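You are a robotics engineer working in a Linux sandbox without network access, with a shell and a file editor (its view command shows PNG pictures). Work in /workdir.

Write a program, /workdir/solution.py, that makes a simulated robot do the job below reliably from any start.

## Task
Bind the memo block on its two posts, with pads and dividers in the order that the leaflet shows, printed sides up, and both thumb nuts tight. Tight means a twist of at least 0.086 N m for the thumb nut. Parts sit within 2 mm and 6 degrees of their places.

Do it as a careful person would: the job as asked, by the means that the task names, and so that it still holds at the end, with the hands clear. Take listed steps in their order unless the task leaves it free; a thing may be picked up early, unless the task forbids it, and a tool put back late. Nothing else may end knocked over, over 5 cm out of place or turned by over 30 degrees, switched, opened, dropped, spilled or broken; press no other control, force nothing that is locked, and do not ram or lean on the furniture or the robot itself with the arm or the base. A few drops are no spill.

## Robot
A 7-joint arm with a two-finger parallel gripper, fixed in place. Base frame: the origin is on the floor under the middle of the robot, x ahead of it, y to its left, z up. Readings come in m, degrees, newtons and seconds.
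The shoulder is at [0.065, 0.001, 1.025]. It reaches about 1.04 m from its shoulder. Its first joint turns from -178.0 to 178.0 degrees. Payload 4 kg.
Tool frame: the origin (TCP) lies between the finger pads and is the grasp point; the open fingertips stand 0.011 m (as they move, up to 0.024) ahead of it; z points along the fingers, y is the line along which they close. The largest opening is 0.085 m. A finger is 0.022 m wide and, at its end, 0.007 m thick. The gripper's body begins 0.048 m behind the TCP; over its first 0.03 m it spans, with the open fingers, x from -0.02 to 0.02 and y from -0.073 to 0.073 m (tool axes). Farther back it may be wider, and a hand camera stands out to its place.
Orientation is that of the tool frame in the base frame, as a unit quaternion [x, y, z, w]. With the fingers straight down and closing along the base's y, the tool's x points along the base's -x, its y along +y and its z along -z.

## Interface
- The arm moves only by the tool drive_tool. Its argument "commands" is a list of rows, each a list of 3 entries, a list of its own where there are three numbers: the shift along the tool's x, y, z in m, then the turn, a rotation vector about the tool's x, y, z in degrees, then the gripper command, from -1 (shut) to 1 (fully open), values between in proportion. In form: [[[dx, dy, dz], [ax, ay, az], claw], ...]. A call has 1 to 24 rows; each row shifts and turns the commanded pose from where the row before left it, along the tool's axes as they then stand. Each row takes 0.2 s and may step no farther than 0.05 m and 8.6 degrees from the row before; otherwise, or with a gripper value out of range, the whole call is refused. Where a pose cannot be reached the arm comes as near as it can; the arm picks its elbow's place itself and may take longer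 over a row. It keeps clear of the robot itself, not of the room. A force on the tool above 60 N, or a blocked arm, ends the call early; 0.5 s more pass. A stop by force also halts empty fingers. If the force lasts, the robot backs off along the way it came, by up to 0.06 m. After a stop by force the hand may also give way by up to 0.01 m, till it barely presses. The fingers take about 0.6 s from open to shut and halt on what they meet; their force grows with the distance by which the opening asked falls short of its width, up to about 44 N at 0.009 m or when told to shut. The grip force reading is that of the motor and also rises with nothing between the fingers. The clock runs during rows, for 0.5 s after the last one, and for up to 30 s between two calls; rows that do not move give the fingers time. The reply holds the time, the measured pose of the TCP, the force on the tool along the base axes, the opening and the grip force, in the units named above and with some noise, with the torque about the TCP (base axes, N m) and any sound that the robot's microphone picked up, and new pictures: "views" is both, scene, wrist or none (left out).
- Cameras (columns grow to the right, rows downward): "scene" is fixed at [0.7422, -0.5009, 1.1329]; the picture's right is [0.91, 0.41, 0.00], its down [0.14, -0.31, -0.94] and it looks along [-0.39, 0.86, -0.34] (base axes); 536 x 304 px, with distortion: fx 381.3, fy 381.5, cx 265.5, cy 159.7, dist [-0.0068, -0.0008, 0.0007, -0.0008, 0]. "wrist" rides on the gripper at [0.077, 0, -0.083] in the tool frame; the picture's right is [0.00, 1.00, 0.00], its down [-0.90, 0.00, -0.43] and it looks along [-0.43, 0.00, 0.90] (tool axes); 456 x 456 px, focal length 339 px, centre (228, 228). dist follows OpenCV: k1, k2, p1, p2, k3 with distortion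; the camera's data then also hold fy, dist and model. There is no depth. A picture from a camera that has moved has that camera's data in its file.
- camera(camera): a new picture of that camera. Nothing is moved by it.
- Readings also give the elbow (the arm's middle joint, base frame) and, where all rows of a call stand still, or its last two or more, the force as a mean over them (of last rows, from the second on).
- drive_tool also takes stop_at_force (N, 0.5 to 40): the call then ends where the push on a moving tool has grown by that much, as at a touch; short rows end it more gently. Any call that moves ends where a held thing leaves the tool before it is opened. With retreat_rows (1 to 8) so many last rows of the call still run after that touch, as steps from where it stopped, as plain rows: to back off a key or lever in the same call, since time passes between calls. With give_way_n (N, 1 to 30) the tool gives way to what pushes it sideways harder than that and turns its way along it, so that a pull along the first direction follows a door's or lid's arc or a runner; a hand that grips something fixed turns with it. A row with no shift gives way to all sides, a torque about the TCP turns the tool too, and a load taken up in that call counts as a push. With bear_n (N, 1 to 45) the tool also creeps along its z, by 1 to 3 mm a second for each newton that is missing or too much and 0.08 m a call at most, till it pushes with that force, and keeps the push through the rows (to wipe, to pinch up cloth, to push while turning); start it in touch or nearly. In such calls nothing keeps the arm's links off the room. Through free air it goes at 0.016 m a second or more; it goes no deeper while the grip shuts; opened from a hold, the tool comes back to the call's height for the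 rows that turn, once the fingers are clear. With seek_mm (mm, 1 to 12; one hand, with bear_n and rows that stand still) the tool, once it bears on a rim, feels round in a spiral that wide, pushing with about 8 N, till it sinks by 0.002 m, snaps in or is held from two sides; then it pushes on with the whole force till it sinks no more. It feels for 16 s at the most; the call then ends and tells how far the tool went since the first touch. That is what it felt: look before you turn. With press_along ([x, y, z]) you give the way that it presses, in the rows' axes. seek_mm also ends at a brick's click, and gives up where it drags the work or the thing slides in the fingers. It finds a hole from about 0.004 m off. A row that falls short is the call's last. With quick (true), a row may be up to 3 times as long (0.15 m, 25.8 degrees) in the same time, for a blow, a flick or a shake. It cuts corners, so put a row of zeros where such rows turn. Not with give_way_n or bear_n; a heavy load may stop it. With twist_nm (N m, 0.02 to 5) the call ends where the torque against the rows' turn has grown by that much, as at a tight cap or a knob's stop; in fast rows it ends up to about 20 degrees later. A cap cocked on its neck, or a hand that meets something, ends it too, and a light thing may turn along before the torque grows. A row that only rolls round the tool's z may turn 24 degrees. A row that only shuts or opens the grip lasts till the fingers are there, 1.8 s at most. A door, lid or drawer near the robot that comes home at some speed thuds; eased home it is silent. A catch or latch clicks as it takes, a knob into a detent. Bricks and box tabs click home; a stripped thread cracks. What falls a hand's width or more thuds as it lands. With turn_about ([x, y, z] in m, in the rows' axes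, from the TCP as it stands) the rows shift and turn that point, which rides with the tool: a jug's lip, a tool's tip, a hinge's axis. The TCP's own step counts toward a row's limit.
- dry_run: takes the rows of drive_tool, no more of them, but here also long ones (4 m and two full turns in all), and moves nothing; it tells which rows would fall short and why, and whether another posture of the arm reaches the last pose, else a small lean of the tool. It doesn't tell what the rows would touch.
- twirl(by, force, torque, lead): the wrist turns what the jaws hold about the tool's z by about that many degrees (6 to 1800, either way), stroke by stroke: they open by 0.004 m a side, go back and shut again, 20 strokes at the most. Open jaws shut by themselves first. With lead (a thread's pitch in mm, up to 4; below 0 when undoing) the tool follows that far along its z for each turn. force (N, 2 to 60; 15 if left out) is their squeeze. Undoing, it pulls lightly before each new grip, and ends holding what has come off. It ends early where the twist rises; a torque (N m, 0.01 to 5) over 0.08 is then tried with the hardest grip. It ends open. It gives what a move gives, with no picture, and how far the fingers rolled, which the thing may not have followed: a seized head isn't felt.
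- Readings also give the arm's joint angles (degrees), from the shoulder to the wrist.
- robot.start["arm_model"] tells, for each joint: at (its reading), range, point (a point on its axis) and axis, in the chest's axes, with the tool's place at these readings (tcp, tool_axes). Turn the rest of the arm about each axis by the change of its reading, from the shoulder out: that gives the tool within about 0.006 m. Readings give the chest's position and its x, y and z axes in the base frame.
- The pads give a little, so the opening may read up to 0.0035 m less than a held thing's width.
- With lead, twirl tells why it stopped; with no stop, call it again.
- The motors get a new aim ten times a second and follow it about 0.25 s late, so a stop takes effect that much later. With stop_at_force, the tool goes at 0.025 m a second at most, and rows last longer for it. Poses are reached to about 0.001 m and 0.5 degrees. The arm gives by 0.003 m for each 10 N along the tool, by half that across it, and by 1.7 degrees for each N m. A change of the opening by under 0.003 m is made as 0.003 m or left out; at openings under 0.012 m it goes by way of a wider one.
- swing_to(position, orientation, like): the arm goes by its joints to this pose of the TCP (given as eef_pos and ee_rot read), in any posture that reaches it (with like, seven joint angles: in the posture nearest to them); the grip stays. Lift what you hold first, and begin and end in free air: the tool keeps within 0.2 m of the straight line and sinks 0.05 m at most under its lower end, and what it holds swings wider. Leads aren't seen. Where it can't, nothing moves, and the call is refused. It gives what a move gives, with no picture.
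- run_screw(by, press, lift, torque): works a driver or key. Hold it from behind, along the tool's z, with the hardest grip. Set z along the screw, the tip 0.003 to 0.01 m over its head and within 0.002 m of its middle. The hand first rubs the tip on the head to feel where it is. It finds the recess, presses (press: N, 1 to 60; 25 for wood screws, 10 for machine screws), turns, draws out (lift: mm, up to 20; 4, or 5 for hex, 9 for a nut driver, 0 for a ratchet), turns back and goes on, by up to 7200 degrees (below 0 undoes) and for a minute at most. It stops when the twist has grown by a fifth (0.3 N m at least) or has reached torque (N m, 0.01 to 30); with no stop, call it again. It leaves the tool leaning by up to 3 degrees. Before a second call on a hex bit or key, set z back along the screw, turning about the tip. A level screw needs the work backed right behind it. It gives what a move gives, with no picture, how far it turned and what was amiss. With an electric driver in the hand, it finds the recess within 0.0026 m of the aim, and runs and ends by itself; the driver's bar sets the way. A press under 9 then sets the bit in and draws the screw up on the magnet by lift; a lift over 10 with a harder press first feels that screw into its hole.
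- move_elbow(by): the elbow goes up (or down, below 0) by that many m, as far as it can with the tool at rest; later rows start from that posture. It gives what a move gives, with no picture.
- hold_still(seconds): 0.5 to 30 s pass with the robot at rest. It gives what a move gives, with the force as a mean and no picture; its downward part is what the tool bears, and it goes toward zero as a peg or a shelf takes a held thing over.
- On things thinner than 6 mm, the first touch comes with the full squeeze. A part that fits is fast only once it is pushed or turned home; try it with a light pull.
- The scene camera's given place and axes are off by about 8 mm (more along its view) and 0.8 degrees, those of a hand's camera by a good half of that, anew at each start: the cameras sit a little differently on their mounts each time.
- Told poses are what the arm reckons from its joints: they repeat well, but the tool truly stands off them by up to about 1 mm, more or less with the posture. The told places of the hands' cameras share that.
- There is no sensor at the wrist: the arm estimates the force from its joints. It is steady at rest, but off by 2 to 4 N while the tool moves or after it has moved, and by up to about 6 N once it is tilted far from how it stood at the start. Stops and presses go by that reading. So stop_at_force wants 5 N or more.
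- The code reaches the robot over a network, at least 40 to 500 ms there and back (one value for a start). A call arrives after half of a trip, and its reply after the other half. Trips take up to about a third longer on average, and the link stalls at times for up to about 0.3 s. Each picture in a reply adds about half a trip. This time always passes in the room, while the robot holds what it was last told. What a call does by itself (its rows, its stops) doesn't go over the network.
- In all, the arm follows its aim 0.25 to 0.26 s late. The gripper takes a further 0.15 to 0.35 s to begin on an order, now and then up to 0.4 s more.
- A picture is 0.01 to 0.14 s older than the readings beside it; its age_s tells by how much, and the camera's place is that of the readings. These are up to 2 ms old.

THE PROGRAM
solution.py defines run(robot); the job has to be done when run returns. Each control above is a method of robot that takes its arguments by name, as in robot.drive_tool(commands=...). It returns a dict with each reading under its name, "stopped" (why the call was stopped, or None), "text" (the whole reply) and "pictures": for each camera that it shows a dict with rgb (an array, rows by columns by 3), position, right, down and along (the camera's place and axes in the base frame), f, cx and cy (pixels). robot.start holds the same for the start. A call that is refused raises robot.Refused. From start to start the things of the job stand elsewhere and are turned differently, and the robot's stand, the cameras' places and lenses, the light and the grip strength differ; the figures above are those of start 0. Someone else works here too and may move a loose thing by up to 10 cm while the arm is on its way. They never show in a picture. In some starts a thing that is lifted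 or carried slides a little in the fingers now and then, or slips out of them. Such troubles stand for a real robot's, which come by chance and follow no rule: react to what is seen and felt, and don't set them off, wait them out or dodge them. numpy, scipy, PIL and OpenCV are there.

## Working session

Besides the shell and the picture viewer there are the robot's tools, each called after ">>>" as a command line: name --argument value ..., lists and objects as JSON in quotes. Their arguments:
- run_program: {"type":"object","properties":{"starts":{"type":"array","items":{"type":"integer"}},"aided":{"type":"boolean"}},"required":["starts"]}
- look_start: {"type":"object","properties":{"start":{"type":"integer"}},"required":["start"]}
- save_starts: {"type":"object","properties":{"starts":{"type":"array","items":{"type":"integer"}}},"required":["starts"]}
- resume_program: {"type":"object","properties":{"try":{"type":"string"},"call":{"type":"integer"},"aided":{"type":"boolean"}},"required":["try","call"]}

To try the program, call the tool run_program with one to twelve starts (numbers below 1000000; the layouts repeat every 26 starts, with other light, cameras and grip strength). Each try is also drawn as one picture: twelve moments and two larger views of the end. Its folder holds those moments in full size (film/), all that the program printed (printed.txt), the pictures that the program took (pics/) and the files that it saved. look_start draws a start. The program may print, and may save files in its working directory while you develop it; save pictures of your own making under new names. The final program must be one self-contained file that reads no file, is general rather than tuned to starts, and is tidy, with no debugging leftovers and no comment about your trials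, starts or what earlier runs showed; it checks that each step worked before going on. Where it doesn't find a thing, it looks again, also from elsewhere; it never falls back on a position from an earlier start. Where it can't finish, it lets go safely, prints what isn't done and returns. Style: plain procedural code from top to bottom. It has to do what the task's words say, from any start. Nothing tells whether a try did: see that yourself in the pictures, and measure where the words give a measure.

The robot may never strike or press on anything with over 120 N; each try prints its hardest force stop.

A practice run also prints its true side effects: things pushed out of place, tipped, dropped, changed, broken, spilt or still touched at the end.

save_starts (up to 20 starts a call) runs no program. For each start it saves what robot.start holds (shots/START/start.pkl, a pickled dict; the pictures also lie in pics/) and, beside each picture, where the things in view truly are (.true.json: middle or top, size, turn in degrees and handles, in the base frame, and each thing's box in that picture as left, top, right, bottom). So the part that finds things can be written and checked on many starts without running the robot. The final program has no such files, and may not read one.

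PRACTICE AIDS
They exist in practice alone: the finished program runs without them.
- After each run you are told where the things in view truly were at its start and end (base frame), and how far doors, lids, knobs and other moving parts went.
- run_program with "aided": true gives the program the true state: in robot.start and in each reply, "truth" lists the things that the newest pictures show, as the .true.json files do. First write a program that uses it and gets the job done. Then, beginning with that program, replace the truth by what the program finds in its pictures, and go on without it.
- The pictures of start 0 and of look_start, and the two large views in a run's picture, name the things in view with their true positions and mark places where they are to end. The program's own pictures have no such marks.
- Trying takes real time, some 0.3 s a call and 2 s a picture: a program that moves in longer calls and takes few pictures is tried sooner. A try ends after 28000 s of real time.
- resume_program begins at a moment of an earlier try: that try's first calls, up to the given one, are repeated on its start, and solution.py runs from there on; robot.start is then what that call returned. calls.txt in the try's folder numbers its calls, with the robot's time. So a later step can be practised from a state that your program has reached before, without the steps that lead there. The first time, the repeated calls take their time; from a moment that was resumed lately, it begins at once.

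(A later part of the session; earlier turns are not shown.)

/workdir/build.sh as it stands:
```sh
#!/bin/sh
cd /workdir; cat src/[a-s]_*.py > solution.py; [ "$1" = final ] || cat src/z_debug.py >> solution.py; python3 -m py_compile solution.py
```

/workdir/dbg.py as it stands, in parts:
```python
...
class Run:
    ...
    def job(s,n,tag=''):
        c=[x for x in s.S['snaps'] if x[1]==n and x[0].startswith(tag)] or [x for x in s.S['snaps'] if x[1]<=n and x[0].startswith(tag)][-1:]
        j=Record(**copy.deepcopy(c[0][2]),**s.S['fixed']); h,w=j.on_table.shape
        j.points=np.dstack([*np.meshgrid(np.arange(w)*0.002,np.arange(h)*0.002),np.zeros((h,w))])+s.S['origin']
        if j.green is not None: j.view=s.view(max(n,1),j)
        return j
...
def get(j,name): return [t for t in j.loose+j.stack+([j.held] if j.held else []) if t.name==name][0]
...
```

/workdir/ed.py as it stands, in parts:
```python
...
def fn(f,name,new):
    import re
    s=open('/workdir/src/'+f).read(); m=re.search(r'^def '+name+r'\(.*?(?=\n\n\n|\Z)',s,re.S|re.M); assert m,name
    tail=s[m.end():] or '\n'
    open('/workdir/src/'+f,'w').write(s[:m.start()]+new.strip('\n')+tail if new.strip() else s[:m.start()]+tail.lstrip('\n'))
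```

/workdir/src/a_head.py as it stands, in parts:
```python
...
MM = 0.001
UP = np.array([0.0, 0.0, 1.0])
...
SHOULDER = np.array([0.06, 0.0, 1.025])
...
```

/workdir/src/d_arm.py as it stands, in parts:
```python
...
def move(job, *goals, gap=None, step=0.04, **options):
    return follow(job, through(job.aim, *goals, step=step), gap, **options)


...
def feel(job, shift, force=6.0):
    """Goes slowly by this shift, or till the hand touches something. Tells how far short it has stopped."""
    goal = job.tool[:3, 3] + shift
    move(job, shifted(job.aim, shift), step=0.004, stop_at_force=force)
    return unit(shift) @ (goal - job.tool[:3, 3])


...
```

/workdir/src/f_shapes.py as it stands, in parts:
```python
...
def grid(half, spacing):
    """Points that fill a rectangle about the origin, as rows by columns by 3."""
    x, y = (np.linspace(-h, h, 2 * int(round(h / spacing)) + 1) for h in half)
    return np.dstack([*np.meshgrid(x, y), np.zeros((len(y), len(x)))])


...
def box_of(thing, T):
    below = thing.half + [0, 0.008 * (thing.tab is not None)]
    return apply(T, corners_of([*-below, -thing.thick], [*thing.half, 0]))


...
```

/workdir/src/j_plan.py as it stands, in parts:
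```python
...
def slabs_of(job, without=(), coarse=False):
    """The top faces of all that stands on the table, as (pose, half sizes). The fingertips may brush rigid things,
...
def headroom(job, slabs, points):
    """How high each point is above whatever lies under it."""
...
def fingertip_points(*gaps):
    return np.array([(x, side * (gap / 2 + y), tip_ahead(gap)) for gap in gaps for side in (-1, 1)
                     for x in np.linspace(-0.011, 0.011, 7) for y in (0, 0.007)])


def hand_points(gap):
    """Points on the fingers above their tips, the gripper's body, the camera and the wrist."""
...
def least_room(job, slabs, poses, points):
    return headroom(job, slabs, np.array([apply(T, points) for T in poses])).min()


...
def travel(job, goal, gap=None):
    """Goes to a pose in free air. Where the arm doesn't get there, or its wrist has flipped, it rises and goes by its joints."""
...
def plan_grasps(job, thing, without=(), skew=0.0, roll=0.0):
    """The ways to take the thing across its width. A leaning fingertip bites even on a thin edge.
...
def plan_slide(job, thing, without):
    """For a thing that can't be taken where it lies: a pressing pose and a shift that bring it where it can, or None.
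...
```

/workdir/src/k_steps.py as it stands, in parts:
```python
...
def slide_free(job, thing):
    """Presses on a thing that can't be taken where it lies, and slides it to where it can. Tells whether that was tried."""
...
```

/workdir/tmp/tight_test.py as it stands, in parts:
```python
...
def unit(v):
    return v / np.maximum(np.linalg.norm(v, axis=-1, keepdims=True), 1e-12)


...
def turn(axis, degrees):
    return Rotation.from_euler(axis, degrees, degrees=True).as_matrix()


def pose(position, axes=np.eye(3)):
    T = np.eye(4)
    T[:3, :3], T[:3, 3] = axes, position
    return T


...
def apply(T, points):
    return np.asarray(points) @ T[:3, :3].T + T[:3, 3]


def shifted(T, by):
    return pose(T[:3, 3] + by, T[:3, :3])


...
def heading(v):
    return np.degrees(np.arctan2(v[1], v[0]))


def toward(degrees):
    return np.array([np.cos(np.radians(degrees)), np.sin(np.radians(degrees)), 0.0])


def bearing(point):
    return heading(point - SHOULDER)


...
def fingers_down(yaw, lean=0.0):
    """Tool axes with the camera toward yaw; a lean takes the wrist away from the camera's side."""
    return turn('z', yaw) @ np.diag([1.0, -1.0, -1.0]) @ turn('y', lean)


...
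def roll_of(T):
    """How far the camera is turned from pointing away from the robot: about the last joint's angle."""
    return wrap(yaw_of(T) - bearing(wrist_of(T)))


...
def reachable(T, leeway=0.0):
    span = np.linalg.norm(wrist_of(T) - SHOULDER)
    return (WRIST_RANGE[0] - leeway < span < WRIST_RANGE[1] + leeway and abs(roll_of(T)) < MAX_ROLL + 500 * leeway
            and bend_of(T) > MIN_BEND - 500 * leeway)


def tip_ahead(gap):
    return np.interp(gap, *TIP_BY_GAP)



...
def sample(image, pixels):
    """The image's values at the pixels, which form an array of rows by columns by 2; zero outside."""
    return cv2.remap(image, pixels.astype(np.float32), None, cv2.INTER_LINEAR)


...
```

```bash
cd /workdir && cat src/a_head.py src/b_things.py src/d_arm.py && cat dbg.py | head -60
```

```text
"""Binds the memo block: stacks its parts on the two posts and tightens both thumb nuts."""
from types import SimpleNamespace as Record

import cv2
import numpy as np
from scipy.optimize import least_squares, linear_sum_assignment
from scipy.spatial.transform import Rotation

MM = 0.001
UP = np.array([0.0, 0.0, 1.0])
TABLE_Z = 0.74

# The arm and its hand, in the tool's axes where they belong to the tool.
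SHOULDER = np.array([0.06, 0.0, 1.025])
UPPER_ARM, FOREARM, WRIST_TO_TCP = 0.4208, 0.3143, 0.3095
WRIST_RANGE = (0.285, 0.722)
MAX_ROLL, MIN_BEND = 160.0, 7.0
FULL_GAP = 0.085
TIP_BY_GAP = np.array([[0, 12, 25, 42, 51, 55, 68, 85], [23.9, 24.0, 23.7, 22.2, 20.8, 20.1, 16.8, 10.8]]) * MM
FINGERTIP_EDGES = np.array([[(-6, 0, 0), (6, 0, 0)], [(9.5, 0.5, -1.2), (9.5, 3, -1.2)], [(-11, 0, -7), (-11, 0, -20)]]) * MM
CAMERA_AT = np.array([0.077, 0.0, -0.0833])
CAMERA_AXES = Rotation.from_euler('xyz', [-25.48, 0, 90], degrees=True).as_matrix()


# How things are handled.
OPEN_BY = 0.01
SQUEEZE_BY = 0.0065
HOVER, CARRY_HEIGHT = 0.006, 0.024
TOPPLE = 112.0
NUT_TWIST = 0.17
THREAD_LEAD, FULL_TURNS = 0.8, 5.7

# Colours from shade to full light, as log(red / green), log(blue / green) and log(green), less those of the table.
COLOURS = {
    'table': [(0.07, -0.13, -1.5), (0.02, -0.04, -0.6), (0.0, 0.0, -0.1), (0.0, 0.0, 0.3)],
    'grey': [(0.22, 0.1, -2.2), (0.17, 0.17, -1.1), (0.15, 0.19, -0.6), (0.15, 0.2, -0.2)],
    'white': [(0.22, 0.07, -0.5), (0.18, 0.12, 0.1), (0.17, 0.15, 0.4), (0.17, 0.15, 0.7)],
    'wood': [(0.45, -0.08, -1.9), (0.42, -0.05, -1.2), (0.38, -0.02, -0.8), (0.33, 0.02, -0.55)],
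    'blue': [(0.06, 0.25, -1.3), (0.0, 0.31, -0.8), (-0.04, 0.35, -0.1), (-0.04, 0.35, 0.45)],
    'green': [(0.03, -0.29, -1.2), (-0.01, -0.21, -0.6), (-0.04, -0.15, 0.0), (-0.03, -0.11, 0.5)],
    'yellow': [(0.38, -0.63, -1.1), (0.33, -0.54, -0.5), (0.25, -0.41, 0.2), (0.23, -0.37, 0.65)],
    'orange': [(0.63, -0.4, -1.3), (0.54, -0.3, -0.6), (0.45, -0.23, 0.1), (0.42, -0.21, 0.45)],
    'pink': [(0.6, 0.16, -1.3), (0.54, 0.23, -0.6), (0.45, 0.27, 0.1), (0.42, 0.27, 0.4)],
    'purple': [(0.55, 0.6, -1.8), (0.49, 0.63, -1.2), (0.43, 0.67, -0.6), (0.41, 0.65, 0.0)],
    'teal': [(-0.5, 0.0, -1.5), (-0.53, 0.05, -0.9), (-0.59, 0.14, -0.1), (-0.55, 0.14, 0.3)],
    'red': [(1.28, 0.02, -2.4), (1.2, 0.05, -1.8), (1.06, 0.15, -1.2), (0.99, 0.18, -0.4)],
    'cream': [(0.33, -0.1, -1.0), (0.28, -0.06, -0.4), (0.22, 0.02, 0.1), (0.2, 0.03, 0.6)],
    'brass': [(0.45, -0.8, -1.9), (0.42, -0.72, -0.9), (0.34, -0.55, 0.05), (0.17, -0.1, 0.5)],
}
LABELS = list(COLOURS) + ['glare']
BRASSY = ('brass', 'yellow', 'glare')
PALE = ('white', 'cream', 'wood', 'grey', 'glare')
PADS = ('blue', 'green', 'yellow', 'orange', 'pink')
TAB_MIDDLES = {'white': -0.042, 'red': -0.014, 'teal': 0.014, 'purple': 0.042}
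POST_X, POST_Y, POST_TOP = 0.036, 0.019, 0.0405
HOLE_Y = 0.017
RULED_LINES = 0.00625 - 0.00682 * np.arange(5)
BASE_HEIGHT, BOARD_HEIGHT, RAIL_HEIGHT = 0.026, 0.006, 0.007
RAILS = [(x, y) for x in (-0.123, -0.027, 0.027, 0.123) for y in (-0.092, 0.0, 0.092)]
SLOTS = [(x, y) for x in (-0.075, 0.075) for y in (-0.092, 0.0, 0.092)]
PINS = [(-0.105, -0.092), (-0.045, -0.092), (0.045, 0.092), (0.105, 0.092)]
SHEET_COLOURS = [LABELS.index(c) for c in (*PADS, *TAB_MIDDLES, 'cream', 'brass')]

# How far a fit may move a thing, along and about its own axes.
FREE = (0.02, 0.02, 0.02, 0.4, 0.4, 0.4)
NEARLY_LEVEL = (0.02, 0.02, 0.0005, 0.006, 0.006, 0.4)
LEVEL = (0.02, 0.02, 0.00003, 0.0002, 0.0002, 0.4)
UNCALIBRATED = (0.02, 0.02, 0.02, 0.003, 0.003, 0.1)
UPRIGHT = (0.02, 0.02, 0.02, 0.0002, 0.0002, 0.0002)
IN_FINGERS = (0.02, 0.001, 0.02, 0.002, 0.4, 0.01)
SAGGING = (0.0003, 0.0003, 0.02, 0.0002, 0.0002, 0.0002)
FIXED = (1e-7,) * 6


# ---------------------------------------------------------------- moving the arm

def tool_pose(reading):
    return pose(reading['eef_pos'], Rotation.from_quat(reading['ee_rot']).as_matrix())


def note(job, reading, aim=None):
    """Keeps a reply, and the pose that the arm is now commanded to: the aim, or else the measured one."""
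    job.reading, job.tool = reading, shifted(tool_pose(reading), job.bias)
    job.aim = job.tool if aim is None else aim


def off_aim(job):
    off = inverse(job.aim) @ job.tool
    return max(np.linalg.norm(off[:3, 3]), 0.1 * Rotation.from_matrix(off[:3, :3]).magnitude())


def drive(job, path, **options):
    """One call with a row for each pose. A stop leaves the arm commanded to where it is."""
    rows, claw = [], float(np.clip(2 * job.gap / FULL_GAP - 1, -1, 1))
    for before, T in zip([job.aim, *path], path):
        step = inverse(before) @ T
        rows.append([step[:3, 3].tolist(), Rotation.from_matrix(step[:3, :3]).as_rotvec(degrees=True).tolist(), claw])
    reading = job.robot.drive_tool(commands=rows, **{'views': 'none', **options})
    note(job, reading, None if reading['stopped'] else path[-1])
    return not reading['stopped']


def between(A, B, step=0.04):
    """Poses along the straight line from A to B. The tool keeps its lean and turns the way that its last joint allows."""
    yaw, end_yaw = yaw_of(A), yaw_of(B)
    swing = roll_of(B) - roll_of(A) + wrap(bearing(wrist_of(B)) - bearing(wrist_of(A)))
    lean = turn('z', -yaw) @ A[:3, :3]
    change = Rotation.from_matrix(turn('z', -end_yaw) @ B[:3, :3] @ lean.T).as_rotvec()
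    rotation = abs(swing) + np.degrees(np.linalg.norm(change))
    count = int(max(1, np.ceil(np.linalg.norm(B[:3, 3] - A[:3, 3]) / step), np.ceil(rotation / 8.0)))
    return [pose(A[:3, 3] + k * (B[:3, 3] - A[:3, 3]), turn('z', yaw + k * swing) @ Rotation.from_rotvec(k * change).as_matrix() @ lean)
            for k in np.arange(1, count + 1) / count]


def through(start, *goals, step=0.04):
    path = [start]
    for goal in goals:
        path += between(path[-1], goal, step)
    return path[1:]


def follow(job, path, gap=None, **options):
    """Drives through the poses. Tells whether the arm got to the last one unhindered."""
    job.gap = job.gap if gap is None else gap
    for first in range(0, len(path), 24):
        if not drive(job, path[first:first + 24], **options):
            return False
        if off_aim(job) > 2 * MM and not drive(job, [job.aim] * 2):
            return False
        if off_aim(job) > 5 * MM:
            job.aim = job.tool
            return False
    return True


def move(job, *goals, gap=None, step=0.04, **options):
    return follow(job, through(job.aim, *goals, step=step), gap, **options)


def set_gap(job, gap):
    follow(job, [job.aim] * 3, gap)


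def feel(job, shift, force=6.0):
    """Goes slowly by this shift, or till the hand touches something. Tells how far short it has stopped."""
    goal = job.tool[:3, 3] + shift
    move(job, shifted(job.aim, shift), step=0.004, stop_at_force=force)
    return unit(shift) @ (goal - job.tool[:3, 3])


def settle_at(job, goal):
    """Moves to the goal and makes up for what the joints' friction leaves over."""
    move(job, goal, step=0.02)
    for _ in range(4):
        drive(job, [job.aim])
        miss = inverse(job.tool) @ goal
        turned = Rotation.from_matrix(miss[:3, :3])
        if not 0.5 * MM < max(np.linalg.norm(miss[:3, 3]), 0.06 * turned.magnitude()) < 6 * MM:
            break
        move(job, nudged(job.aim, 0.6 * np.r_[miss[:3, 3], turned.as_rotvec()]))


def ease_down(job, goal, spots, depth):
    """Sinks to this depth under the goal in short steps, and steers these spots of the tool along their plumb lines.
    Tells how far down the tool has come when it is there or is held up."""
    lag = job.tool[2, 3] - job.aim[2, 3]
    for count in range(36):
        now, sunk = apply(job.tool, spots), goal[2, 3] - job.tool[2, 3]
        if sunk > depth - 0.5 * MM or job.tool[2, 3] - job.aim[2, 3] - lag > 2.2 * MM:
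            break
        miss, middle, line = (apply(goal, spots) - now) * (1, 1, 0), now.mean(axis=0), now[-1] - now[0]
        twist = np.degrees(np.cross(line, miss[-1] - miss[0])[2] / max(line @ line, MM ** 2))
        astray = np.linalg.norm(miss, axis=1).max() > 0.45 * MM and HOVER - 0.0025 < sunk < HOVER + 0.001 and count < 24
        step = 0.45 * miss.mean(axis=0) - (0.1 if astray else 1.0) * MM * UP
        if not drive(job, [pose(middle + step, turn('z', 0.45 * twist)) @ pose(-middle) @ job.aim]):
            break
    return goal[2, 3] - job.tool[2, 3]


def swing(job, goal):
    """Goes by the joints to a pose in free air, with the elbow up, or else straight there."""
    like = [float(angle) for angle in (bearing(wrist_of(goal)), 10, 0, 90, 0, 70, roll_of(goal))]
    try:
        note(job, job.robot.swing_to(position=goal[:3, 3].tolist(), orientation=Rotation.from_matrix(goal[:3, :3]).as_quat().tolist(),
                                     like=like), goal)
    except job.robot.Refused:
        move(job, goal)


def raise_elbow(job):
    """Brings the elbow back up if it has sunk toward the table."""
    if job.reading['elbow'][2] < SHOULDER[2] - 0.05:
        note(job, job.robot.move_elbow(by=0.2), job.aim)


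def holding(job):
    """Whether the fingers are still shut on the thing that was picked up."""
    return job.held is not None and -4 * MM < job.reading['finger_gap'] - 2 * job.held.half[1] < 0.02 and job.reading['grip_force'] > 4
from lib import *
import json,copy
class Run:
    def __init__(s,d):
        s.d=sorted(glob.glob(f'/workdir/runs/*{d}'))[-1]; s.S=pickle.load(open(s.d+'/snaps.pkl','rb')); s.pics=sorted(glob.glob(s.d+'/pics/*_wrist.png'),key=lambda f:int(os.path.basename(f).split('_')[0]))
        s.pics=[p for p in s.pics if not os.path.basename(p).startswith('000')]
    def job(s,n,tag=''):
        c=[x for x in s.S['snaps'] if x[1]==n and x[0].startswith(tag)] or [x for x in s.S['snaps'] if x[1]<=n and x[0].startswith(tag)][-1:]
        j=Record(**copy.deepcopy(c[0][2]),**s.S['fixed']); h,w=j.on_table.shape
        j.points=np.dstack([*np.meshgrid(np.arange(w)*0.002,np.arange(h)*0.002),np.zeros((h,w))])+s.S['origin']
        if j.green is not None: j.view=s.view(max(n,1),j)
        return j
    def view(s,n,j):
        f=s.pics[n-1]; p=json.load(open(f[:-4]+'.json')); p=p.get('camera',p) if isinstance(p.get('camera'),dict) else p; p['rgb']=cv2.imread(f)[...,::-1]
        g=s.S['gaps'][n-1] if 'gaps' in s.S else (2*j.held.half[1] if j.held else j.gap)
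        v=make_view(p,g); v.camera=nudged(v.told,j.mount); label_view(v,j.green); return v
def get(j,name): return [t for t in j.loose+j.stack+([j.held] if j.held else []) if t.name==name][0]
def dots(im,uv,c,k=1,r=5):
    for q in uv: cv2.circle(im,tuple(np.round(((q+.5)*k-.5)*8).astype(int).clip(-9999,99999).tolist()),r,c,-1,cv2.LINE_AA,3)
def overlay(v,things,hiders=(),k=1,matches=True):
    im=cv2.resize(bgr(v),None,fx=k,fy=k,interpolation=cv2.INTER_CUBIC); cl=clear_of(v,hiders)
    if len(hiders): im[cv2.resize(cl,None,fx=k,fy=k)<0.5]//=2
    for p,T in things:
        if T is None: continue
        dots(im,project(v,apply(T,np.vstack([p.rim,p.bores])[:,:3])),(0,255,255),k,4)
        if matches:
            m=edge_matches(p,T,v,odds_of(v,p.colours),cl,3,True); uv=project(v,apply(T,m.points)); e=m.target-np.sum(uv*m.across,1)
            q=uv+m.across*e[:,None]; dots(im,q[abs(e)<1.2],(0,255,0),k,7); dots(im,q[abs(e)>=1.2],(0,0,255),k,7)
    return im
def scene(v,j,k=1): return overlay(v,[(t,t.pose) for t in j.loose],k=k,matches=False)
```

```bash
cd /workdir && cat src/i_scene.py
```

```text
# ---------------------------------------------------------------- the scene

def table_bearing(picture):
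    """The direction of the green table, from the scene camera's picture."""
    view = make_view(picture, FULL_GAP)
    red, blue, level = np.moveaxis(log_colours(view), 2, 0)
    points = grid((0.9, 0.9), 0.01) + TABLE_Z * UP
    green = sample(((red < -0.06) & (blue < -0.06) & (level > 3.5)).astype(np.float32), project(view, points)) > 0.5
    spots = points[green & (abs(np.linalg.norm(points[..., :2], axis=2) - 0.6) < 0.3)]
    return np.percentile(heading((spots - SHOULDER).T), [4, 96]).mean()


def find_leaflet(job, views, pairs):
    """The leaflet is the leaning plane with the most spots on it."""
    spots = np.vstack([places[abs(miss) < 1.5 * MM] for miss, places in (crossing(pair, job.mount) for pair in pairs)])
    spots = spots[spots[:, 2] > job.table_z + 0.04]
    if len(spots) < 15:
        return False
    threes = spots[np.random.default_rng(0).integers(len(spots), size=(400, 3))]
    normals = unit(np.cross(threes[:, 1] - threes[:, 0], threes[:, 2] - threes[:, 0]))
    on_plane = abs(np.einsum('kij,kj->ki', spots - threes[:, :1], normals)) < 3 * MM
    spots = spots[on_plane[np.argmax(on_plane.sum(axis=1) * (abs(abs(normals[:, 2]) - 0.5) < 0.3))]]
    normal = np.linalg.svd(spots - spots.mean(axis=0), full_matrices=False)[2][2]
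    normal *= np.sign(normal[2])
    across = unit(np.cross(UP, normal))
    plane, points = pose(spots.mean(axis=0), np.c_[across, np.cross(normal, across), normal]), grid((0.4, 0.32), 0.004)
    paper, seen = mosaic(views, apply(plane, points), [lambda v: odds_of(v, job.leaflet.colours)])
    score, T = search(job.leaflet, points, (paper - 0.3) * seen, -paper, yaws=[0])
    job.leaflet.pose, share = fit(job.leaflet, plane @ T, views, first_miss=0.012)
    return score > 0.1 and share > 0.4


def read_order(job, view):
    """The pads and dividers in the order of the leaflet's steps 2 to 10, each of which draws its part above the rest."""
    tints = log_colours(view)[..., :2].copy()
    paper = np.median(sample(tints, project(view, apply(job.leaflet.pose, grid((0.07, 0.006), 0.002) + [0.1, 0.135, 0]))), axis=(0, 1))
    drawn = []
    for cell in range(1, 10):
        patch = grid((0.02, 0.004), 0.001) + [0.0804 * (cell % 5 - 2) + 0.001, 0.081 - 0.0875 * (cell // 5), 0]
        drawn.append(np.median(sample(tints, project(view, apply(job.leaflet.pose, patch))), axis=(0, 1)) - paper)
    names = [*PADS, *TAB_MIDDLES]
    known = np.array([np.subtract(COLOURS[name][2], COLOURS['white'][2])[:2] for name in names])
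    misfit = np.linalg.norm(np.array(drawn)[:, None] - known, axis=2)
    return [names[k] for k in linear_sum_assignment(misfit ** 2)[1]]


def map_table(job, views):
    """Finds the green table and the two boards on it, and lays a grid over it and its surroundings."""
    points = grid((0.7, 0.7), 0.004) + SHOULDER * [1, 1, 0] + 0.55 * toward(job.bearing) + job.table_z * UP
    layers = [lambda v, c=c: odds_of(v, c) for c in ([LABELS.index('table')], [LABELS.index('grey')], SHEET_COLOURS)]
    green, grey, other, seen = mosaic(views, points, layers, [leaflet_box(job)])
    patches = cv2.morphologyEx((green > 0.6).astype(np.uint8), cv2.MORPH_OPEN, np.ones((3, 3)))
    count, numbers, stats, _ = cv2.connectedComponentsWithStats(patches)
    large = np.isin(numbers, [k for k in range(1, count) if stats[k, cv2.CC_STAT_AREA] > 300])
    spots, open_to_boards = [points[large]], seen & (cv2.distanceTransform((~large).astype(np.uint8), cv2.DIST_L2, 5) < 75)
    job.boards = []
    for _ in range(2):
        board = make_thing('board', ['grey'], (0.286, 0.264, BOARD_HEIGHT))
        score, T = search(board, points + BOARD_HEIGHT * UP, (1.5 * grey + other - 0.5) * open_to_boards, 0.3 * green - grey)
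        ways = [fit(board, T @ pose(np.zeros(3), turn('z', yaw)), views, [leaflet_box(job)], LEVEL, 0.012) for yaw in (0, 90)]
        board.pose, share = max(ways, key=lambda entry: entry[1])
        if score > 0.3 and share > 0.25:
            job.boards.append(board)
            spots.append(box_of(board, board.pose))
            open_to_boards &= (abs(apply(inverse(board.pose), points)[..., :2]) > board.half).any(axis=2)
    outline = cv2.convexHull(np.vstack(spots)[:, :2].astype(np.float32))[:, 0]
    middle, half = (outline.max(axis=0) + outline.min(axis=0)) / 2, np.ptp(outline, axis=0) / 2 + 0.1
    job.points = grid(np.ceil(half / 0.002) * 0.002, 0.002) + [*middle, 0]
    job.on_table = cv2.fillConvexPoly(np.zeros(job.points.shape[:2], np.uint8),
                                      ((outline - job.points[0, 0, :2]) / 0.002).astype(np.int32), 1)
    beside = cv2.distanceTransform(1 - job.on_table, cv2.DIST_L2, 5) < 50
    job.near_table = np.maximum(job.on_table, 0.4 * beside).astype(np.float32)


def stack_height(job):
    return sum(part.thick for part in job.stack)


def free_posts(job):
    return [x for x in (-POST_X, POST_X) if x not in job.nuts_on]


def leaflet_box(job):
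    return apply(job.leaflet.pose, corners_of((-0.216, -0.156, -0.03), (0.216, 0.156, 0.004)))


def post_boxes(job):
    """Boxes around the posts and the nuts that are on them."""
    sizes = [(x, 0.014, 0.015) if x in job.nuts_on else (x, 0.0035, 0.001) for x in (-POST_X, POST_X)]
    return [apply(job.base.pose, corners_of((x - half, POST_Y - half, stack_height(job)), (x + half, POST_Y + half, POST_TOP + above)))
            for x, half, above in sizes]


def stack_boxes(job):
    box = corners_of((-0.062, -0.026, 0), (0.062, 0.03, stack_height(job) + MM))
    return post_boxes(job) + [apply(job.base.pose, box)] * bool(job.stack)


def scan(job, thing, views, height, hiders, near=None):
    """Where on the table the views show the thing best, as a score and a level pose. Other parts may cover some of it."""
    points, allowed = job.points + height * UP, job.near_table
    if near is not None:
        allowed = allowed * (np.linalg.norm((points - near)[..., :2], axis=2) < 0.13 + thing.half[0])
    others = [c for c in SHEET_COLOURS if c not in thing.colours]
    own, other, seen = mosaic(views, points, [lambda v: odds_of(v, thing.colours), lambda v: odds_of(v, others)], hiders)
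    spots = cv2.erode(((own > 0.4) & (allowed > 0)).astype(np.uint8), np.ones((2, 2)))
    if spots.sum() < 20:
        return 0.0, None
    left, top, width, length = cv2.boundingRect(spots)
    area = np.s_[max(top - 40, 0):top + length + 40, max(left - 40, 0):left + width + 40]
    face = (1.5 * own + 0.65 * other - 0.5) * seen * allowed
    return search(thing, points[area], face[area], -2 * (own * job.near_table)[area])


def right_way_round(thing, T, views, hiders):
    """The pose or its half turn, whichever has the holes where they show."""
    if not len(thing.holes):
        return T
    return max((T, half_turned(T)), key=lambda way: hole_evidence(thing, way, views, hiders))


def settle_pose(thing, T, views, hiders, slack):
    """Fits a thing from a rough pose."""
    T = fit(thing, T, views, hiders, slack, 0.004 if thing.name == 'nut' else 0.008, with_bores=False)[0]
    return fit(thing, right_way_round(thing, T, views, hiders), views, hiders, slack, 0.004)


def laid_flat(job, thing, T, views, hiders):
    """A thing that seems to lie about flat on the table, a board or its rails lies exactly so."""
    levels = job.table_z + np.array([0, BOARD_HEIGHT, BOARD_HEIGHT + RAIL_HEIGHT]) + thing.thick
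    level = levels[np.argmin(abs(levels - T[2, 3]))]
    if angle_between(T[:3, 2], UP) > 3 or abs(max(T[2, 3], levels[0]) - level) > 1.5 * MM:
        return T
    sight = T[:3, 3] - views[-1].camera[:3, 3]
    flat = pose(T[:3, 3] + sight * (level - T[2, 3]) / sight[2], turn('z', heading(T[:3, 0])))
    flat, share = fit(thing, flat, views, hiders, LEVEL, 0.003)
    return flat if T[2, 3] < levels[0] or share > fit(thing, T, views, hiders, FIXED, 0)[1] - 0.05 else T


def in_sight(thing, T, views, hiders=()):
    """The share of the thing's face that the views reach."""
    return mosaic(views, apply(T, grid(thing.half, thing.half[1] / 4)), [], hiders)[0].mean()


def on_base(job, T):
    return np.linalg.norm((T - job.base.pose)[:2, 3]) < 0.12 and T[2, 3] > job.base.pose[2, 3] + MM


def look_alikes(job, thing):
    """Boxes around what could be mistaken for the thing: the leaflet, things that share a colour with it, and the glossy base."""
    rivals = {'strip': ('yellow', 'cover', 'white', 'nut'), 'nut': ('yellow', 'orange', 'cover', 'white', 'strip', 'nut')}
    boxes = [box_of(other, other.pose) for other in job.loose
             if other is not thing and other.pose is not None and other.name in rivals.get(thing.name, ())]
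    boxes = [leaflet_box(job)] + [box + 0.003 * unit(box - box.mean(axis=0)) for box in boxes]
    if thing.pose is not None and on_base(job, thing.pose):
        return boxes + post_boxes(job)
    return boxes + [box_of(job.base, job.base.pose), *stack_boxes(job)] * (thing.pose is not None or bool(thing.shades))


def slack_for(thing, slack):
    """The narrow strip shows too little of its roll for a fit to go by, and a nut too little of its tilt."""
    return {'strip': (*slack[:3], 0.002, *slack[4:]), 'nut': UPRIGHT}.get(thing.name, slack)


def is_itself(job, thing, T, views, hiders):
    """Whether it is this thing that lies there. In strong light only its flowers tell the cover from the white divider."""
    if face_share(thing, T, views, thing.colours, hiders, 0.95) < 0.08:
        return False
    if thing.name not in ('white', 'cover'):
        return True
    flowers = flowers_on(T, views, hiders)
    if len(flowers) > 1 and all(flowers):
        return thing.name == 'cover'
    return thing.name == 'white' or not any(other.name == 'white' and other.pose is not None
                                            and np.linalg.norm((other.pose - T)[:2, 3]) < 0.012 for other in job.loose)


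def check_face(thing, view):
    """Finds out from a close view of an uncovered sheet which of its faces is up."""
    if thing.tab is not None:
        as_thought, mirrored = (tab_share(thing, thing.pose, way * thing.tab, [view], ()) for way in (1, -1))
        turned = mirrored > 0.6 and as_thought < 0.2
    elif thing.name in PADS:
        turned = thing.upside_down == (lines_on(thing.pose, view) > 0.03)
    else:
        flowers = flowers_on(thing.pose, [view], ()) if thing.name == 'cover' else []
        turned = len(flowers) > 1 and thing.upside_down == any(flowers)
    if turned:
        turn_face(thing)


def peeps_out(thing, T, views, hiders):
    """Whether a thing that lies there, partly under others, would explain what the views show."""
    own, covered = (face_share(thing, T, views, colours, hiders, 0.95) for colours in (thing.colours[:1], [*thing.colours, *SHEET_COLOURS]))
    return thing.name != 'nut' and 0.1 < own < 0.7 and covered > 0.85


def locate_on_block(job, nut, view):
    """Where a nut stands on the stack, or None. It has the colours of the cover and the strip, so its round edge has to tell."""
    hidden, shifts = [box for x, box in zip((-POST_X, POST_X), post_boxes(job)) if x in job.nuts_on], grid((0.066, 0.034), MM)
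    level = pose((*job.base.pose[:2, 3], nut.pose[2, 3]), job.base.pose[:3, :3])
    scores = outline_scores(view, level, nut.rim, shifts, clear_of(view, hidden))
    peaks = scores == cv2.dilate(scores, np.ones((7, 7)))
    starts = [nut.pose] + [level @ pose(shift) for shift in shifts[peaks][np.argsort(-scores[peaks])[:8]]]
    T, share = max((fit(nut, start, [view], hidden, UPRIGHT, 0.002) for start in starts), key=lambda entry: entry[1])
    nut.share = share
    return T if share > 0.8 and in_sight(nut, T, [view], hidden) > 0.6 else None


def locate(job, thing, views):
    """Where the views show a loose thing. Its old pose holds if they don't reach there; with None it has gone from there."""
    old, hidden, is_nut = thing.pose, look_alikes(job, thing), thing.name == 'nut'
    if is_nut and old is not None and on_base(job, old):
        return locate_on_block(job, thing, views[-1]) if in_sight(thing, old, views[-1:]) > 0.9 else old
    expected = old is not None and in_sight(thing, old, views, hidden) > (0.98 if is_nut else 0.6)
    for _ in range(3):
        score, T = scan(job, thing, views, job.table_z + 0.014 if old is None else old[2, 3], hidden, None if old is None else old[:3, 3])
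        if score < (0.4 if is_nut else 0.12 if expected or old is None else 0.55):
            break
        seen = in_sight(thing, T, views, hidden)
        plain = face_share(thing, T, views, thing.colours, hidden) * seen > (0.45 if thing.name == 'cover' else 0.65)
        starts = [T] + [old] * bool(old is not None and np.linalg.norm(old[:2, 3] - T[:2, 3]) < 0.02)
        if seen < (0.98 if is_nut else 0.75) and (is_nut or len(starts) > 1):
            return old
        fits = [settle_pose(thing, start, views, hidden, slack_for(thing, FREE if plain else NEARLY_LEVEL)) for start in starts]
        T, share = max(fits, key=lambda entry: entry[1])
        thing.share = share
        if is_nut and (share < 0.5 or T[2, 3] < job.table_z + 0.004):
            return old
        if share > 0.2 and T[2, 3] < job.base.pose[2, 3] + POST_TOP + 0.03 and is_itself(job, thing, T, views, hidden):
            return laid_flat(job, thing, T, views, hidden)
        hidden.append(box_of(thing, T))
    return None if expected and not peeps_out(thing, old, views, look_alikes(job, thing)) else old


def glimpse(job, thing, views):
    """Where a bit of the thing's colours peeps out, or else where it was last seen."""
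    points = job.points + (job.table_z + 0.014) * UP
    own = mosaic(views, points, [lambda v: odds_of(v, thing.colours[:1])], look_alikes(job, thing))[0]
    own = cv2.GaussianBlur(own * job.on_table, (0, 0), 2)
    return points.reshape(-1, 3)[np.argmax(own)] if own.max() > 0.4 else thing.last_seen


def refresh(job, views):
    """Brings the poses of the loose things up to date."""
    for thing in job.loose:
        thing.pose = locate(job, thing, views)
        if thing.pose is not None:
            thing.last_seen = thing.pose[:3, 3]
        elif len(views) > 1:
            thing.last_seen = glimpse(job, thing, views)


def top_of_block(job):
    """The topmost sheet of the stack, or else the base, and its place in the base's axes."""
    sheets = [part for part in job.stack if part.name != 'strip']
    return (sheets[-1], pose((0, POST_Y - HOLE_Y, sum(part.thick for part in sheets)))) if sheets else (job.base, np.eye(4))


def find_base(job, views, hiders=()):
    """Looks for the base in the views: by the topmost sheet on it, or else by its own outline and its posts."""
    hiders, (top, place) = [leaflet_box(job), *hiders], top_of_block(job)
    hiders += [box_of(board, board.pose) for board in job.boards if top is job.base]
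    score, T = scan(job, top, views, job.table_z + BASE_HEIGHT + place[2, 3], hiders)
    if score < 0.3:
        return False
    T, share = settle_pose(top, T, views, hiders, LEVEL)
    posts = np.array([[(x, POST_Y, z) for z in np.linspace(0.015, POST_TOP, 12)] for x in (-POST_X, POST_X)])
    brass = [lambda view: odds_of(view, [LABELS.index(c) for c in ('brass', 'yellow', 'orange')])]
    T = max((T, half_turned(T)), key=lambda way: way[:3, 0] @ job.base.pose[:3, 0] if job.stack
            else mosaic(views, apply(way, posts), brass, hiders)[0].mean())
    job.base.pose = T @ inverse(place) if share > 0.4 else job.base.pose
    return share > 0.4


def refit_base(job, view, hiders):
    """Tells whether the block stands about where it was thought to, and if so makes its pose exact by the free posts."""
    top, place = top_of_block(job)
    T, share = fit(top, job.base.pose @ place, [view], [*hiders, *post_boxes(job)], LEVEL, 0.004, with_bores=False)
    rough, shifts, clear = T @ inverse(place), grid((0.002, 0.002), 0.0001), clear_of(view, hiders)
    if share < 0.5:
        rough, share = fit(job.base, job.base.pose, [view], [*hiders, *stack_boxes(job)], LEVEL, 0.004)
    if share < 0.5 or np.linalg.norm(box_of(job.base, rough) - box_of(job.base, job.base.pose), axis=1).max() > 0.006:
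        return False
    scores, length = [], min(POST_TOP - stack_height(job), 0.02)
    for tip in (rough @ pose((x, POST_Y, POST_TOP)) for x in free_posts(job)):
        near, around = (outline_scores(view, tip, post_outline(view, tip, length), spread * shifts, clear) for spread in (1, 4.5))
        if near.max() < 1.5 * np.median(around):
            return False
        scores.append(near - np.sum((shifts / 0.003) ** 2, axis=2))
    column = np.argmax(sum(score.max(axis=0) for score in scores))
    found = [shifts[np.argmax(score[:, column]), column] for score in scores]
    twist = (found[-1][1] - found[0][1]) / (2 * POST_X)
    job.base.pose = rough @ pose(np.mean(found, axis=0) + (POST_Y * twist, 0, 0), turn('z', np.degrees(twist)))
    return True
```

```bash
cd /workdir && cat ed.py && python3 - <<'P'
from ed import *
f='src/j_plan.py'
fn(f,'pressing_pose','''def leans(thing):
    """Whether the thing stands on one long edge and leans against something with the other."""
    return thing.name != 'nut' and abs(thing.pose[2, 1]) > 0.26


def sliding_pose(job, thing, slabs, shift):
    """A pose of the shut fingers from which they can slide the thing by this shift, or None.
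    They press on its face; a leaning thing would not follow them so, and is pushed at its end."""
    points = np.vstack([fingertip_points(0.012), hand_points(0.012)])
    if leans(thing):
        tip, behind = tip_ahead(0.012) * UP, thing.pose[:3, 3] - (thing.half[0] + 0.02) * unit(shift) - 0.004 * UP
        spots = [behind + aside * unit(thing.pose[:3, 2] * (1, 1, 0)) for aside in (0, 0.006, 0.012)]
        ways = [fingers_down(heading(shift) + yaw, lean) for lean in (0, 14, 30) for yaw in (90, -90, 0, 180)]
    else:
        tip, face = np.array([-0.011, 0, tip_ahead(0.012)]), apply(thing.pose, grid(thing.half * (0.6, 0.4), 0.01).reshape(-1, 3))
        spots = sorted(face, key=lambda spot: np.linalg.norm(spot - thing.pose[:3, 3] - 0.01 * unit(shift)) + spot[2])
        ways = [fingers_down(bearing(thing.pose[:3, 3]) + yaw, lean) for lean in (14, 30, 46) for yaw in (0, -45, 45, -90, 90)]
    for start in (pose(spot - axes @ tip, axes) for spot in spots for axes in ways):
        path = [shifted(start, 0.03 * UP)] + [shifted(start, share * shift) for share in np.linspace(0, 1, 9)]
        if all(reachable(T) and abs(roll_of(T)) < 140 for T in path) and least_room(job, slabs, path, points) > 1.5 * MM:
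            return start
    return None
''')
fn(f,'come_to_rest','''def free_after(job, thing, without, shift):
    """Whether the thing, slid by this shift, is still on the table and can be taken. A leaning one drops once nothing holds it up."""
    end = shifted(thing.pose, shift)
    flat = pose(end[:3, 3], turn('z', heading(end[:3, 0])))
    room = headroom(job, slabs_of(job, without), apply(flat, grid(thing.half + 0.005, 0.005))).min()
    if leans(thing) and room > thing.thick:
        end = shifted(flat, (thing.thick + MM - room) * UP)
    moved = Record(**{**vars(thing), 'pose': end})
    if not sample(job.on_table, (box_of(thing, end)[None, :, :2] - job.points[0, 0, :2]) / 0.002).all():
        return False
    if leans(moved):
        return any(abs(plan.shift) < 0.04 for plan in plan_grasps(job, moved, without, 0, -np.degrees(np.arcsin(end[2, 1]))))
    return any(plan.depth > 0.002 for plan in plan_grasps(job, moved, without))
''')
fn(f,'plan_slide','''def plan_slide(job, thing, without):
    """For a thing that can't be taken where it lies: a pose of the fingers and a shift of them that bring it where it can, or None."""
    slabs, underside = slabs_of(job, without), apply(thing.pose, grid(thing.half - 4 * MM, 0.005) - thing.thick * UP)
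    room, inward = min(headroom(job, slabs, underside).min(), 0), SHOULDER + 0.45 * toward(job.bearing) - thing.pose[:3, 3]
    ways = [toward(heading(thing.pose[:3, 0]) + angle) for angle in range(0, 360, 180 if leans(thing) else 15)]
    ways = sorted((way for way in ways if way @ thing.pose[:3, 2] < 0.15), key=lambda way: -way @ inward)
    for shift in (length * way for length in (0.03, 0.05, 0.08, 0.12, 0.16) for way in ways):
        passing = underside + np.linspace(0.2, 1, 9).reshape(-1, 1, 1, 1) * shift
        if headroom(job, slabs, passing).min() > room - MM and free_after(job, thing, without, shift):
            start = sliding_pose(job, thing, slabs, shift + 0.01 * unit(shift))
            if start is not None:
                return start, shift + 0.01 * unit(shift)
    return None
''')
f='src/k_steps.py'
fn(f,'slide_free','''def slide_free(job, thing):
    """Slides a thing that can't be taken where it lies to where it can. Tells whether that was tried."""
    start, shift = plan_slide(job, thing, [thing]) or plan_slide(job, thing, job.loose) or (None, None)
    if start is None or not travel(job, shifted(start, 0.03 * UP), gap=0.012):
        return False
    move(job, shifted(start, 0.01 * UP))
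    feel(job, -(0.01 if leans(thing) else 0.014) * UP)
    if leans(thing):
        feel(job, shift, 12.0)
    else:
        move(job, shifted(job.aim, shift), step=0.005, bear_n=8.0, press_along=(-job.tool[2, :3]).tolist())
    job.aim, thing.pose, thing.failed = job.tool, shifted(thing.pose, 0.7 * shift), []
    move(job, shifted(job.aim, 0.04 * UP))
    return True
''')
P
./build.sh && python3 - <<'P'
from dbg import *
import time
r=Run('036_start132'); j=r.job(73,'pick_up')
r2=Run('037_start132')
for n in (2,4):
    j2=r2.job(n,'slide_free'); t=get(j2,'red'); print(t.pose.round(3))
    t0=time.time(); p=plan_slide(j2,t,[t]); print(p and (p[0].round(3),p[1].round(3)),time.time()-t0)
    for L in (0.03,0.05,0.08,0.12,0.16):
        for s in (1,-1):
            sh=s*L*unit(t.pose[:3,0]*(1,1,0)); print(s*L,free_after(j2,t,[t],sh), sliding_pose(j2,t,slabs_of(j2,[t]),sh) is not None)
P
```

```text
def sub(f,a,b,n=1):
    s=open('/workdir/src/'+f).read(); assert s.count(a)>=1,(f,a); assert n!=1 or s.count(a)==1,(f,a,s.count(a)); open('/workdir/src/'+f,'w').write(s.replace(a,b))
def fn(f,name,new):
    import re
    s=open('/workdir/src/'+f).read(); m=re.search(r'^def '+name+r'\(.*?(?=\n\n\n|\Z)',s,re.S|re.M); assert m,name
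    tail=s[m.end():] or '\n'
    open('/workdir/src/'+f,'w').write(s[:m.start()]+new.strip('\n')+tail if new.strip() else s[:m.start()]+tail.lstrip('\n'))
[[ 0.38 -0.8  -0.48  0.34]
 [ 0.93  0.33  0.19  0.36]
 [ 0.01 -0.51  0.86  0.75]
 [ 0.    0.    0.    1.  ]]
(array([[-0.77,  0.61, -0.19,  0.34],
       [ 0.59,  0.79,  0.15,  0.37],
       [ 0.24,  0.  , -0.97,  0.78],
       [ 0.  ,  0.  ,  0.  ,  1.  ]]), array([0.01, 0.09, 0.  ])) 0.38321542739868164Traceback (most recent call last):
  File "<stdin>", line 3, in <module>
  File "/workdir/ed.py", line 5, in fn
    s=open('/workdir/src/'+f).read(); m=re.search(r'^def '+name+r'\(.*?(?=\n\n\n|\Z)',s,re.S|re.M); assert m,name
      ~~~~^^^^^^^^^^^^^^^^^^^
FileNotFoundError: [Errno 2] No such file or directory: '/workdir/src/src/j_plan.py'
Traceback (most recent call last):
  File "<stdin>", line 10, in <module>
NameError: name 'free_after' is not defined
```

```bash
cd /workdir && python3 - <<'P'
from ed import *
f='j_plan.py'
fn(f,'pressing_pose','''def leans(thing):
    """Whether the thing stands on one long edge and leans against something with the other."""
    return thing.name != 'nut' and abs(thing.pose[2, 1]) > 0.26


def sliding_pose(job, thing, slabs, shift):
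    """A pose of the shut fingers from which they can slide the thing by this shift, or None.
    They press on its face; a leaning thing would not follow them so, and is pushed at its end."""
    points = np.vstack([fingertip_points(0.012), hand_points(0.012)])
    if leans(thing):
        tip, behind = tip_ahead(0.012) * UP, thing.pose[:3, 3] - (thing.half[0] + 0.02) * unit(shift) - 0.004 * UP
        spots = [behind + aside * unit(thing.pose[:3, 2] * (1, 1, 0)) for aside in (0, 0.006, 0.012)]
        ways = [fingers_down(heading(shift) + yaw, lean) for lean in (0, 14, 30) for yaw in (90, -90, 0, 180)]
    else:
        tip, face = np.array([-0.011, 0, tip_ahead(0.012)]), apply(thing.pose, grid(thing.half * (0.6, 0.4), 0.01).reshape(-1, 3))
        spots = sorted(face, key=lambda spot: np.linalg.norm(spot - thing.pose[:3, 3] - 0.01 * unit(shift)) + spot[2])
        ways = [fingers_down(bearing(thing.pose[:3, 3]) + yaw, lean) for lean in (14, 30, 46) for yaw in (0, -45, 45, -90, 90)]
    for start in (pose(spot - axes @ tip, axes) for spot in spots for axes in ways):
        path = [shifted(start, 0.03 * UP)] + [shifted(start, share * shift) for share in np.linspace(0, 1, 9)]
        if all(reachable(T) and abs(roll_of(T)) < 140 for T in path) and least_room(job, slabs, path, points) > 1.5 * MM:
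            return start
    return None
''')
fn(f,'come_to_rest','''def free_after(job, thing, without, shift):
    """Whether the thing, slid by this shift, is still on the table and can be taken. A leaning one drops once nothing holds it up."""
    end = shifted(thing.pose, shift)
    flat = pose(end[:3, 3], turn('z', heading(end[:3, 0])))
    room = headroom(job, slabs_of(job, without), apply(flat, grid(thing.half + 0.005, 0.005))).min()
    if leans(thing) and room > thing.thick:
        end = shifted(flat, (thing.thick + MM - room) * UP)
    moved = Record(**{**vars(thing), 'pose': end})
    if not sample(job.on_table, (box_of(thing, end)[None, :, :2] - job.points[0, 0, :2]) / 0.002).all():
        return False
    if leans(moved):
        return any(abs(plan.shift) < 0.04 for plan in plan_grasps(job, moved, without, 0, -np.degrees(np.arcsin(end[2, 1]))))
    return any(plan.depth > 0.002 for plan in plan_grasps(job, moved, without))
''')
fn(f,'plan_slide','''def plan_slide(job, thing, without):
    """For a thing that can't be taken where it lies: a pose of the fingers and a shift of them that bring it where it can, or None."""
    slabs, underside = slabs_of(job, without), apply(thing.pose, grid(thing.half - 4 * MM, 0.005) - thing.thick * UP)
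    room, inward = min(headroom(job, slabs, underside).min(), 0), SHOULDER + 0.45 * toward(job.bearing) - thing.pose[:3, 3]
    ways = [toward(heading(thing.pose[:3, 0]) + angle) for angle in range(0, 360, 180 if leans(thing) else 15)]
    ways = sorted((way for way in ways if way @ thing.pose[:3, 2] < 0.15), key=lambda way: -way @ inward)
    for shift in (length * way for length in (0.03, 0.05, 0.08, 0.12, 0.16) for way in ways):
        passing = underside + np.linspace(0.2, 1, 9).reshape(-1, 1, 1, 1) * shift
        if headroom(job, slabs, passing).min() > room - MM and free_after(job, thing, without, shift):
            start = sliding_pose(job, thing, slabs, shift + 0.01 * unit(shift))
            if start is not None:
                return start, shift + 0.01 * unit(shift)
    return None
''')
f='k_steps.py'
fn(f,'slide_free','''def slide_free(job, thing):
    """Slides a thing that can't be taken where it lies to where it can. Tells whether that was tried."""
    start, shift = plan_slide(job, thing, [thing]) or plan_slide(job, thing, job.loose) or (None, None)
    if start is None or not travel(job, shifted(start, 0.03 * UP), gap=0.012):
        return False
    move(job, shifted(start, 0.01 * UP))
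    feel(job, -(0.01 if leans(thing) else 0.014) * UP)
    if leans(thing):
        feel(job, shift, 12.0)
    else:
        move(job, shifted(job.aim, shift), step=0.005, bear_n=8.0, press_along=(-job.tool[2, :3]).tolist())
    job.aim, thing.pose, thing.failed = job.tool, shifted(thing.pose, 0.7 * shift), []
    move(job, shifted(job.aim, 0.04 * UP))
    return True
''')
P
./build.sh && python3 - <<'P'
from dbg import *
import time
r2=Run('037_start132')
for n in (2,4):
    j2=r2.job(n,'slide_free'); t=get(j2,'red'); print(t.pose.round(3)[:3,3])
    t0=time.time(); p=plan_slide(j2,t,[t]); print(p and (p[0].round(3)[:3,2:],p[1].round(3)),time.time()-t0)
    for L in (0.03,0.05,0.08,0.12,0.16):
        for s in (1,-1):
            sh=s*L*unit(t.pose[:3,0]*(1,1,0)); print(s*L,free_after(j2,t,[t],sh), sliding_pose(j2,t,slabs_of(j2,[t]),sh) is not None,end='; ')
    print()
P
```

```text
[0.34 0.36 0.75]
(array([[ 0.  ,  0.31],
       [ 0.  ,  0.29],
       [-1.  ,  0.77]]), array([0.03, 0.08, 0.  ])) 0.1657242774963379
0.03 False True; -0.03 False True; 0.05 False True; -0.05 False True; 0.08 True True; -0.08 False True; 0.12 True True; -0.12 False True; 0.16 False True; -0.16 False True; 
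[0.34 0.36 0.75]
(array([[ 0.  ,  0.31],
       [ 0.  ,  0.29],
       [-1.  ,  0.77]]), array([0.04, 0.08, 0.  ])) 0.16868901252746582
0.03 False True; -0.03 False True; 0.05 False True; -0.05 False True; 0.08 True True; -0.08 False True; 0.12 True True; -0.12 False True; 0.16 False True; -0.16 False True; 
```

```bash
cd /workdir && python3 resume.py 036_start132 73 pick_up 1
```

```text
036_start132 call ['342', '532.5', 's', 'drive_tool']
```

>>> resume_program --try "036_start132" --call 342

```text
start 132: the program ran to its end; ended at 674 s after 94 calls; force stops 0; side effects: none; picture: runs/038_start132/film.png
truly, at the start (base frame, m): memo block base middle [0.403, 0.354, 0.773], turned 68.0 degrees; blue paper pad middle [0.289, 0.397, 0.745], turned -129.0 degrees; purple tab divider middle [0.64, 0.255, 0.754], turned -45.0 degrees; green paper pad middle [0.151, 0.465, 0.757], turned -91.0 degrees; teal tab divider middle [0.326, 0.569, 0.754], turned -45.0 degrees; yellow paper pad middle [0.706, -0.013, 0.751], turned 169.0 degrees; red tab divider middle [0.196, 0.439, 0.754], turned -45.0 degrees; orange paper pad middle [0.27, 0.685, 0.751], turned -141.0 degrees; white tab divider middle [0.746, 0.149, 0.754], turned -45.0 degrees; pink paper pad middle [0.051, 0.612, 0.752], turned 98.0 degrees; floral memo cover middle [0.815, 0.131, 0.754], turned -153.0 degrees; brass binding strip middle [0.618, 0.022, 0.754], turned -45.0 degrees; thumb nut middle [0.403, 0.154, 0.746], turned 1.0 degrees; thumb nut middle [0.441, 0.232, 0.746], turned 124.0 degrees; pad board middle [0.211, 0.56, 0.746], turned -45.0 degrees
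truly, at the end (base frame, m): memo block base middle [0.404, 0.354, 0.773], turned 69.0 degrees; blue paper pad middle [0.402, 0.356, 0.768], turned 69.0 degrees; purple tab divider middle [0.406, 0.353, 0.771], turned 69.0 degrees; green paper pad middle [0.402, 0.355, 0.774], turned 69.0 degrees; teal tab divider middle [0.405, 0.353, 0.777], turned 69.0 degrees; yellow paper pad middle [0.402, 0.355, 0.78], turned 69.0 degrees; red tab divider middle [0.406, 0.354, 0.783], turned 69.0 degrees; orange paper pad middle [0.27, 0.685, 0.751], turned -141.0 degrees; white tab divider middle [0.746, 0.149, 0.754], turned -45.0 degrees; pink paper pad middle [0.051, 0.612, 0.752], turned 98.0 degrees; floral memo cover middle [0.816, 0.131, 0.754], turned -153.0 degrees; brass binding strip middle [0.618, 0.022, 0.754], turned -45.0 degrees; thumb nut middle [0.403, 0.154, 0.746], turned 1.0 degrees; thumb nut middle [0.441, 0.232, 0.746], turned 124.0 degrees; memo block leaflet middle [0.563, 0.569, 0.873], turned -46.0 degrees
stack 6 nuts 0 views 14 cpu 10
```

```bash
cd /workdir && ./build.sh && cut -c1-200 runs/038_start132/log.txt | head -60
```

```text
  534 v1   pick_up red True
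  536 v2    best_grasp red -> None (340.5 359.9 753.4 y67.9 t30.9) sh0.93
  536 v2    slide_free red
  536 v2     plan_slide red -> [(310.4 285.8 773.4 y157.9 t0.0) ] (310.4 285.8 773.4 y157.9 t0.0)[33.86 83.39  0.  ]
  545 v2     feel  -> 0.00m  z773.2
  550 v2     feel  -> 0.29m  z773.7
  551 v2    slide_free -> True 
  551 v2   pick_up -> False gap11.6 F0
  551 v2   pick_up red True
  555 v3   pick_up -> False gap11.6 F0
  555 v3   pick_up red True
  559 v4    best_grasp red -> plan(skew28/0 spin180 lean54 shift30 depth1.0 cost14.7 roll-148 INDIRECT) (329.7 371.0 742.3 y76.6 t0.0) sh1.00
  570 v5    best_grasp red -> plan(skew28/0 spin180 lean54 shift30 depth1.0 cost14.7 roll-148 INDIRECT) (329.8 371.2 742.2 y76.6 t0.0) sh1.00
  582 v5    feel  -> 0.39m  z760.9
  589 v5    set_down
  592 v5    set_down -> None 
  592 v5   pick_up -> False gap62.4 F0
  592 v5   unearth red
  592 v5    look_for red
  597 v6    look_for -> True 
  597 v6   unearth -> True 
  597 v6   pick_up red True
  601 v7    best_grasp red -> plan(skew28/0 spin180 lean54 shift33 depth1.0 cost16.8 roll-148 INDIRECT) (329.3 369.3 742.3 y76.3 t0.0) sh0.99
  601 v7    slide_free red
  601 v7     plan_slide red -> [(331.9 361.4 768.2 y8.9 t14.0) ] (331.9 361.4 768.2 y8.9 t14.0)[-27.61 -28.94   0.  ]
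  607 v7     feel  -> 3.30m touch z767.7
  612 v7    slide_free -> True 
  612 v7   pick_up -> False gap12.0 F0
  612 v7   pick_up red True
  616 v8    best_grasp red -> plan(spin0 lean14 shift28 depth3.0 cost2.7 roll24 direct) (308.3 351.8 742.3 y76.6 t0.0) sh1.00
  622 v9    best_grasp red -> plan(spin0 lean14 shift28 depth3.0 cost2.7 roll24 direct) (308.4 352.1 742.2 y76.6 t0.0) sh0.99
  633 v9    feel  -> -0.36m  z761.6
  637 v10   refit_held  -> 1.61m (-32.9 -0.3 14.6 y1.0 t13.9) gap51.6 F24 sh0.58 0.82
  637 v10  pick_up -> True gap51.6 F24
  637 v10  thread_on
  637 v10   hover_over_posts
  637 v10    sighting_pose (412.0 381.4 836.8 y69.4 t13.9) -> (447.1 304.1 840.8 y69.4 t13.9) [-59. -61.   4.]
  642 v11    refit_held  -> 0.00m (-32.9 -0.3 14.6 y1.0 t13.9) gap51.6 F23 sh0.80 0.82
  642 v11    refit_base  -> True (403.9 354.4 766.2 y68.7 t0.0)
  646 v12    refit_held  -> 0.57m (-33.2 -0.4 14.6 y1.0 t13.2) gap51.6 F23 sh0.73 0.85
  646 v12   hover_over_posts -> (412.4 382.2 836.5 y69.7 t13.2) 
  661 v12   ease_down (412.4 382.2 836.5 y69.7 t13.2) -> 10.69m of 10.5 miss [ 0.75 -0.31  0.59 -0.24] F[-0.3, -1.4, 1.1]
  662 v13   refit_held  -> 0.00m (-33.2 -0.4 14.6 y1.0 t13.2) gap51.6 F24 sh0.84 0.85
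  670 v14   is_seated red -> [True True] flat1.00 free0.99 off0.3 shows1.00 tilt1.1 dz-1.0 base (403.9 354.4 766.2 y68.7 t0.0)
  670 v14  thread_on -> True 
```

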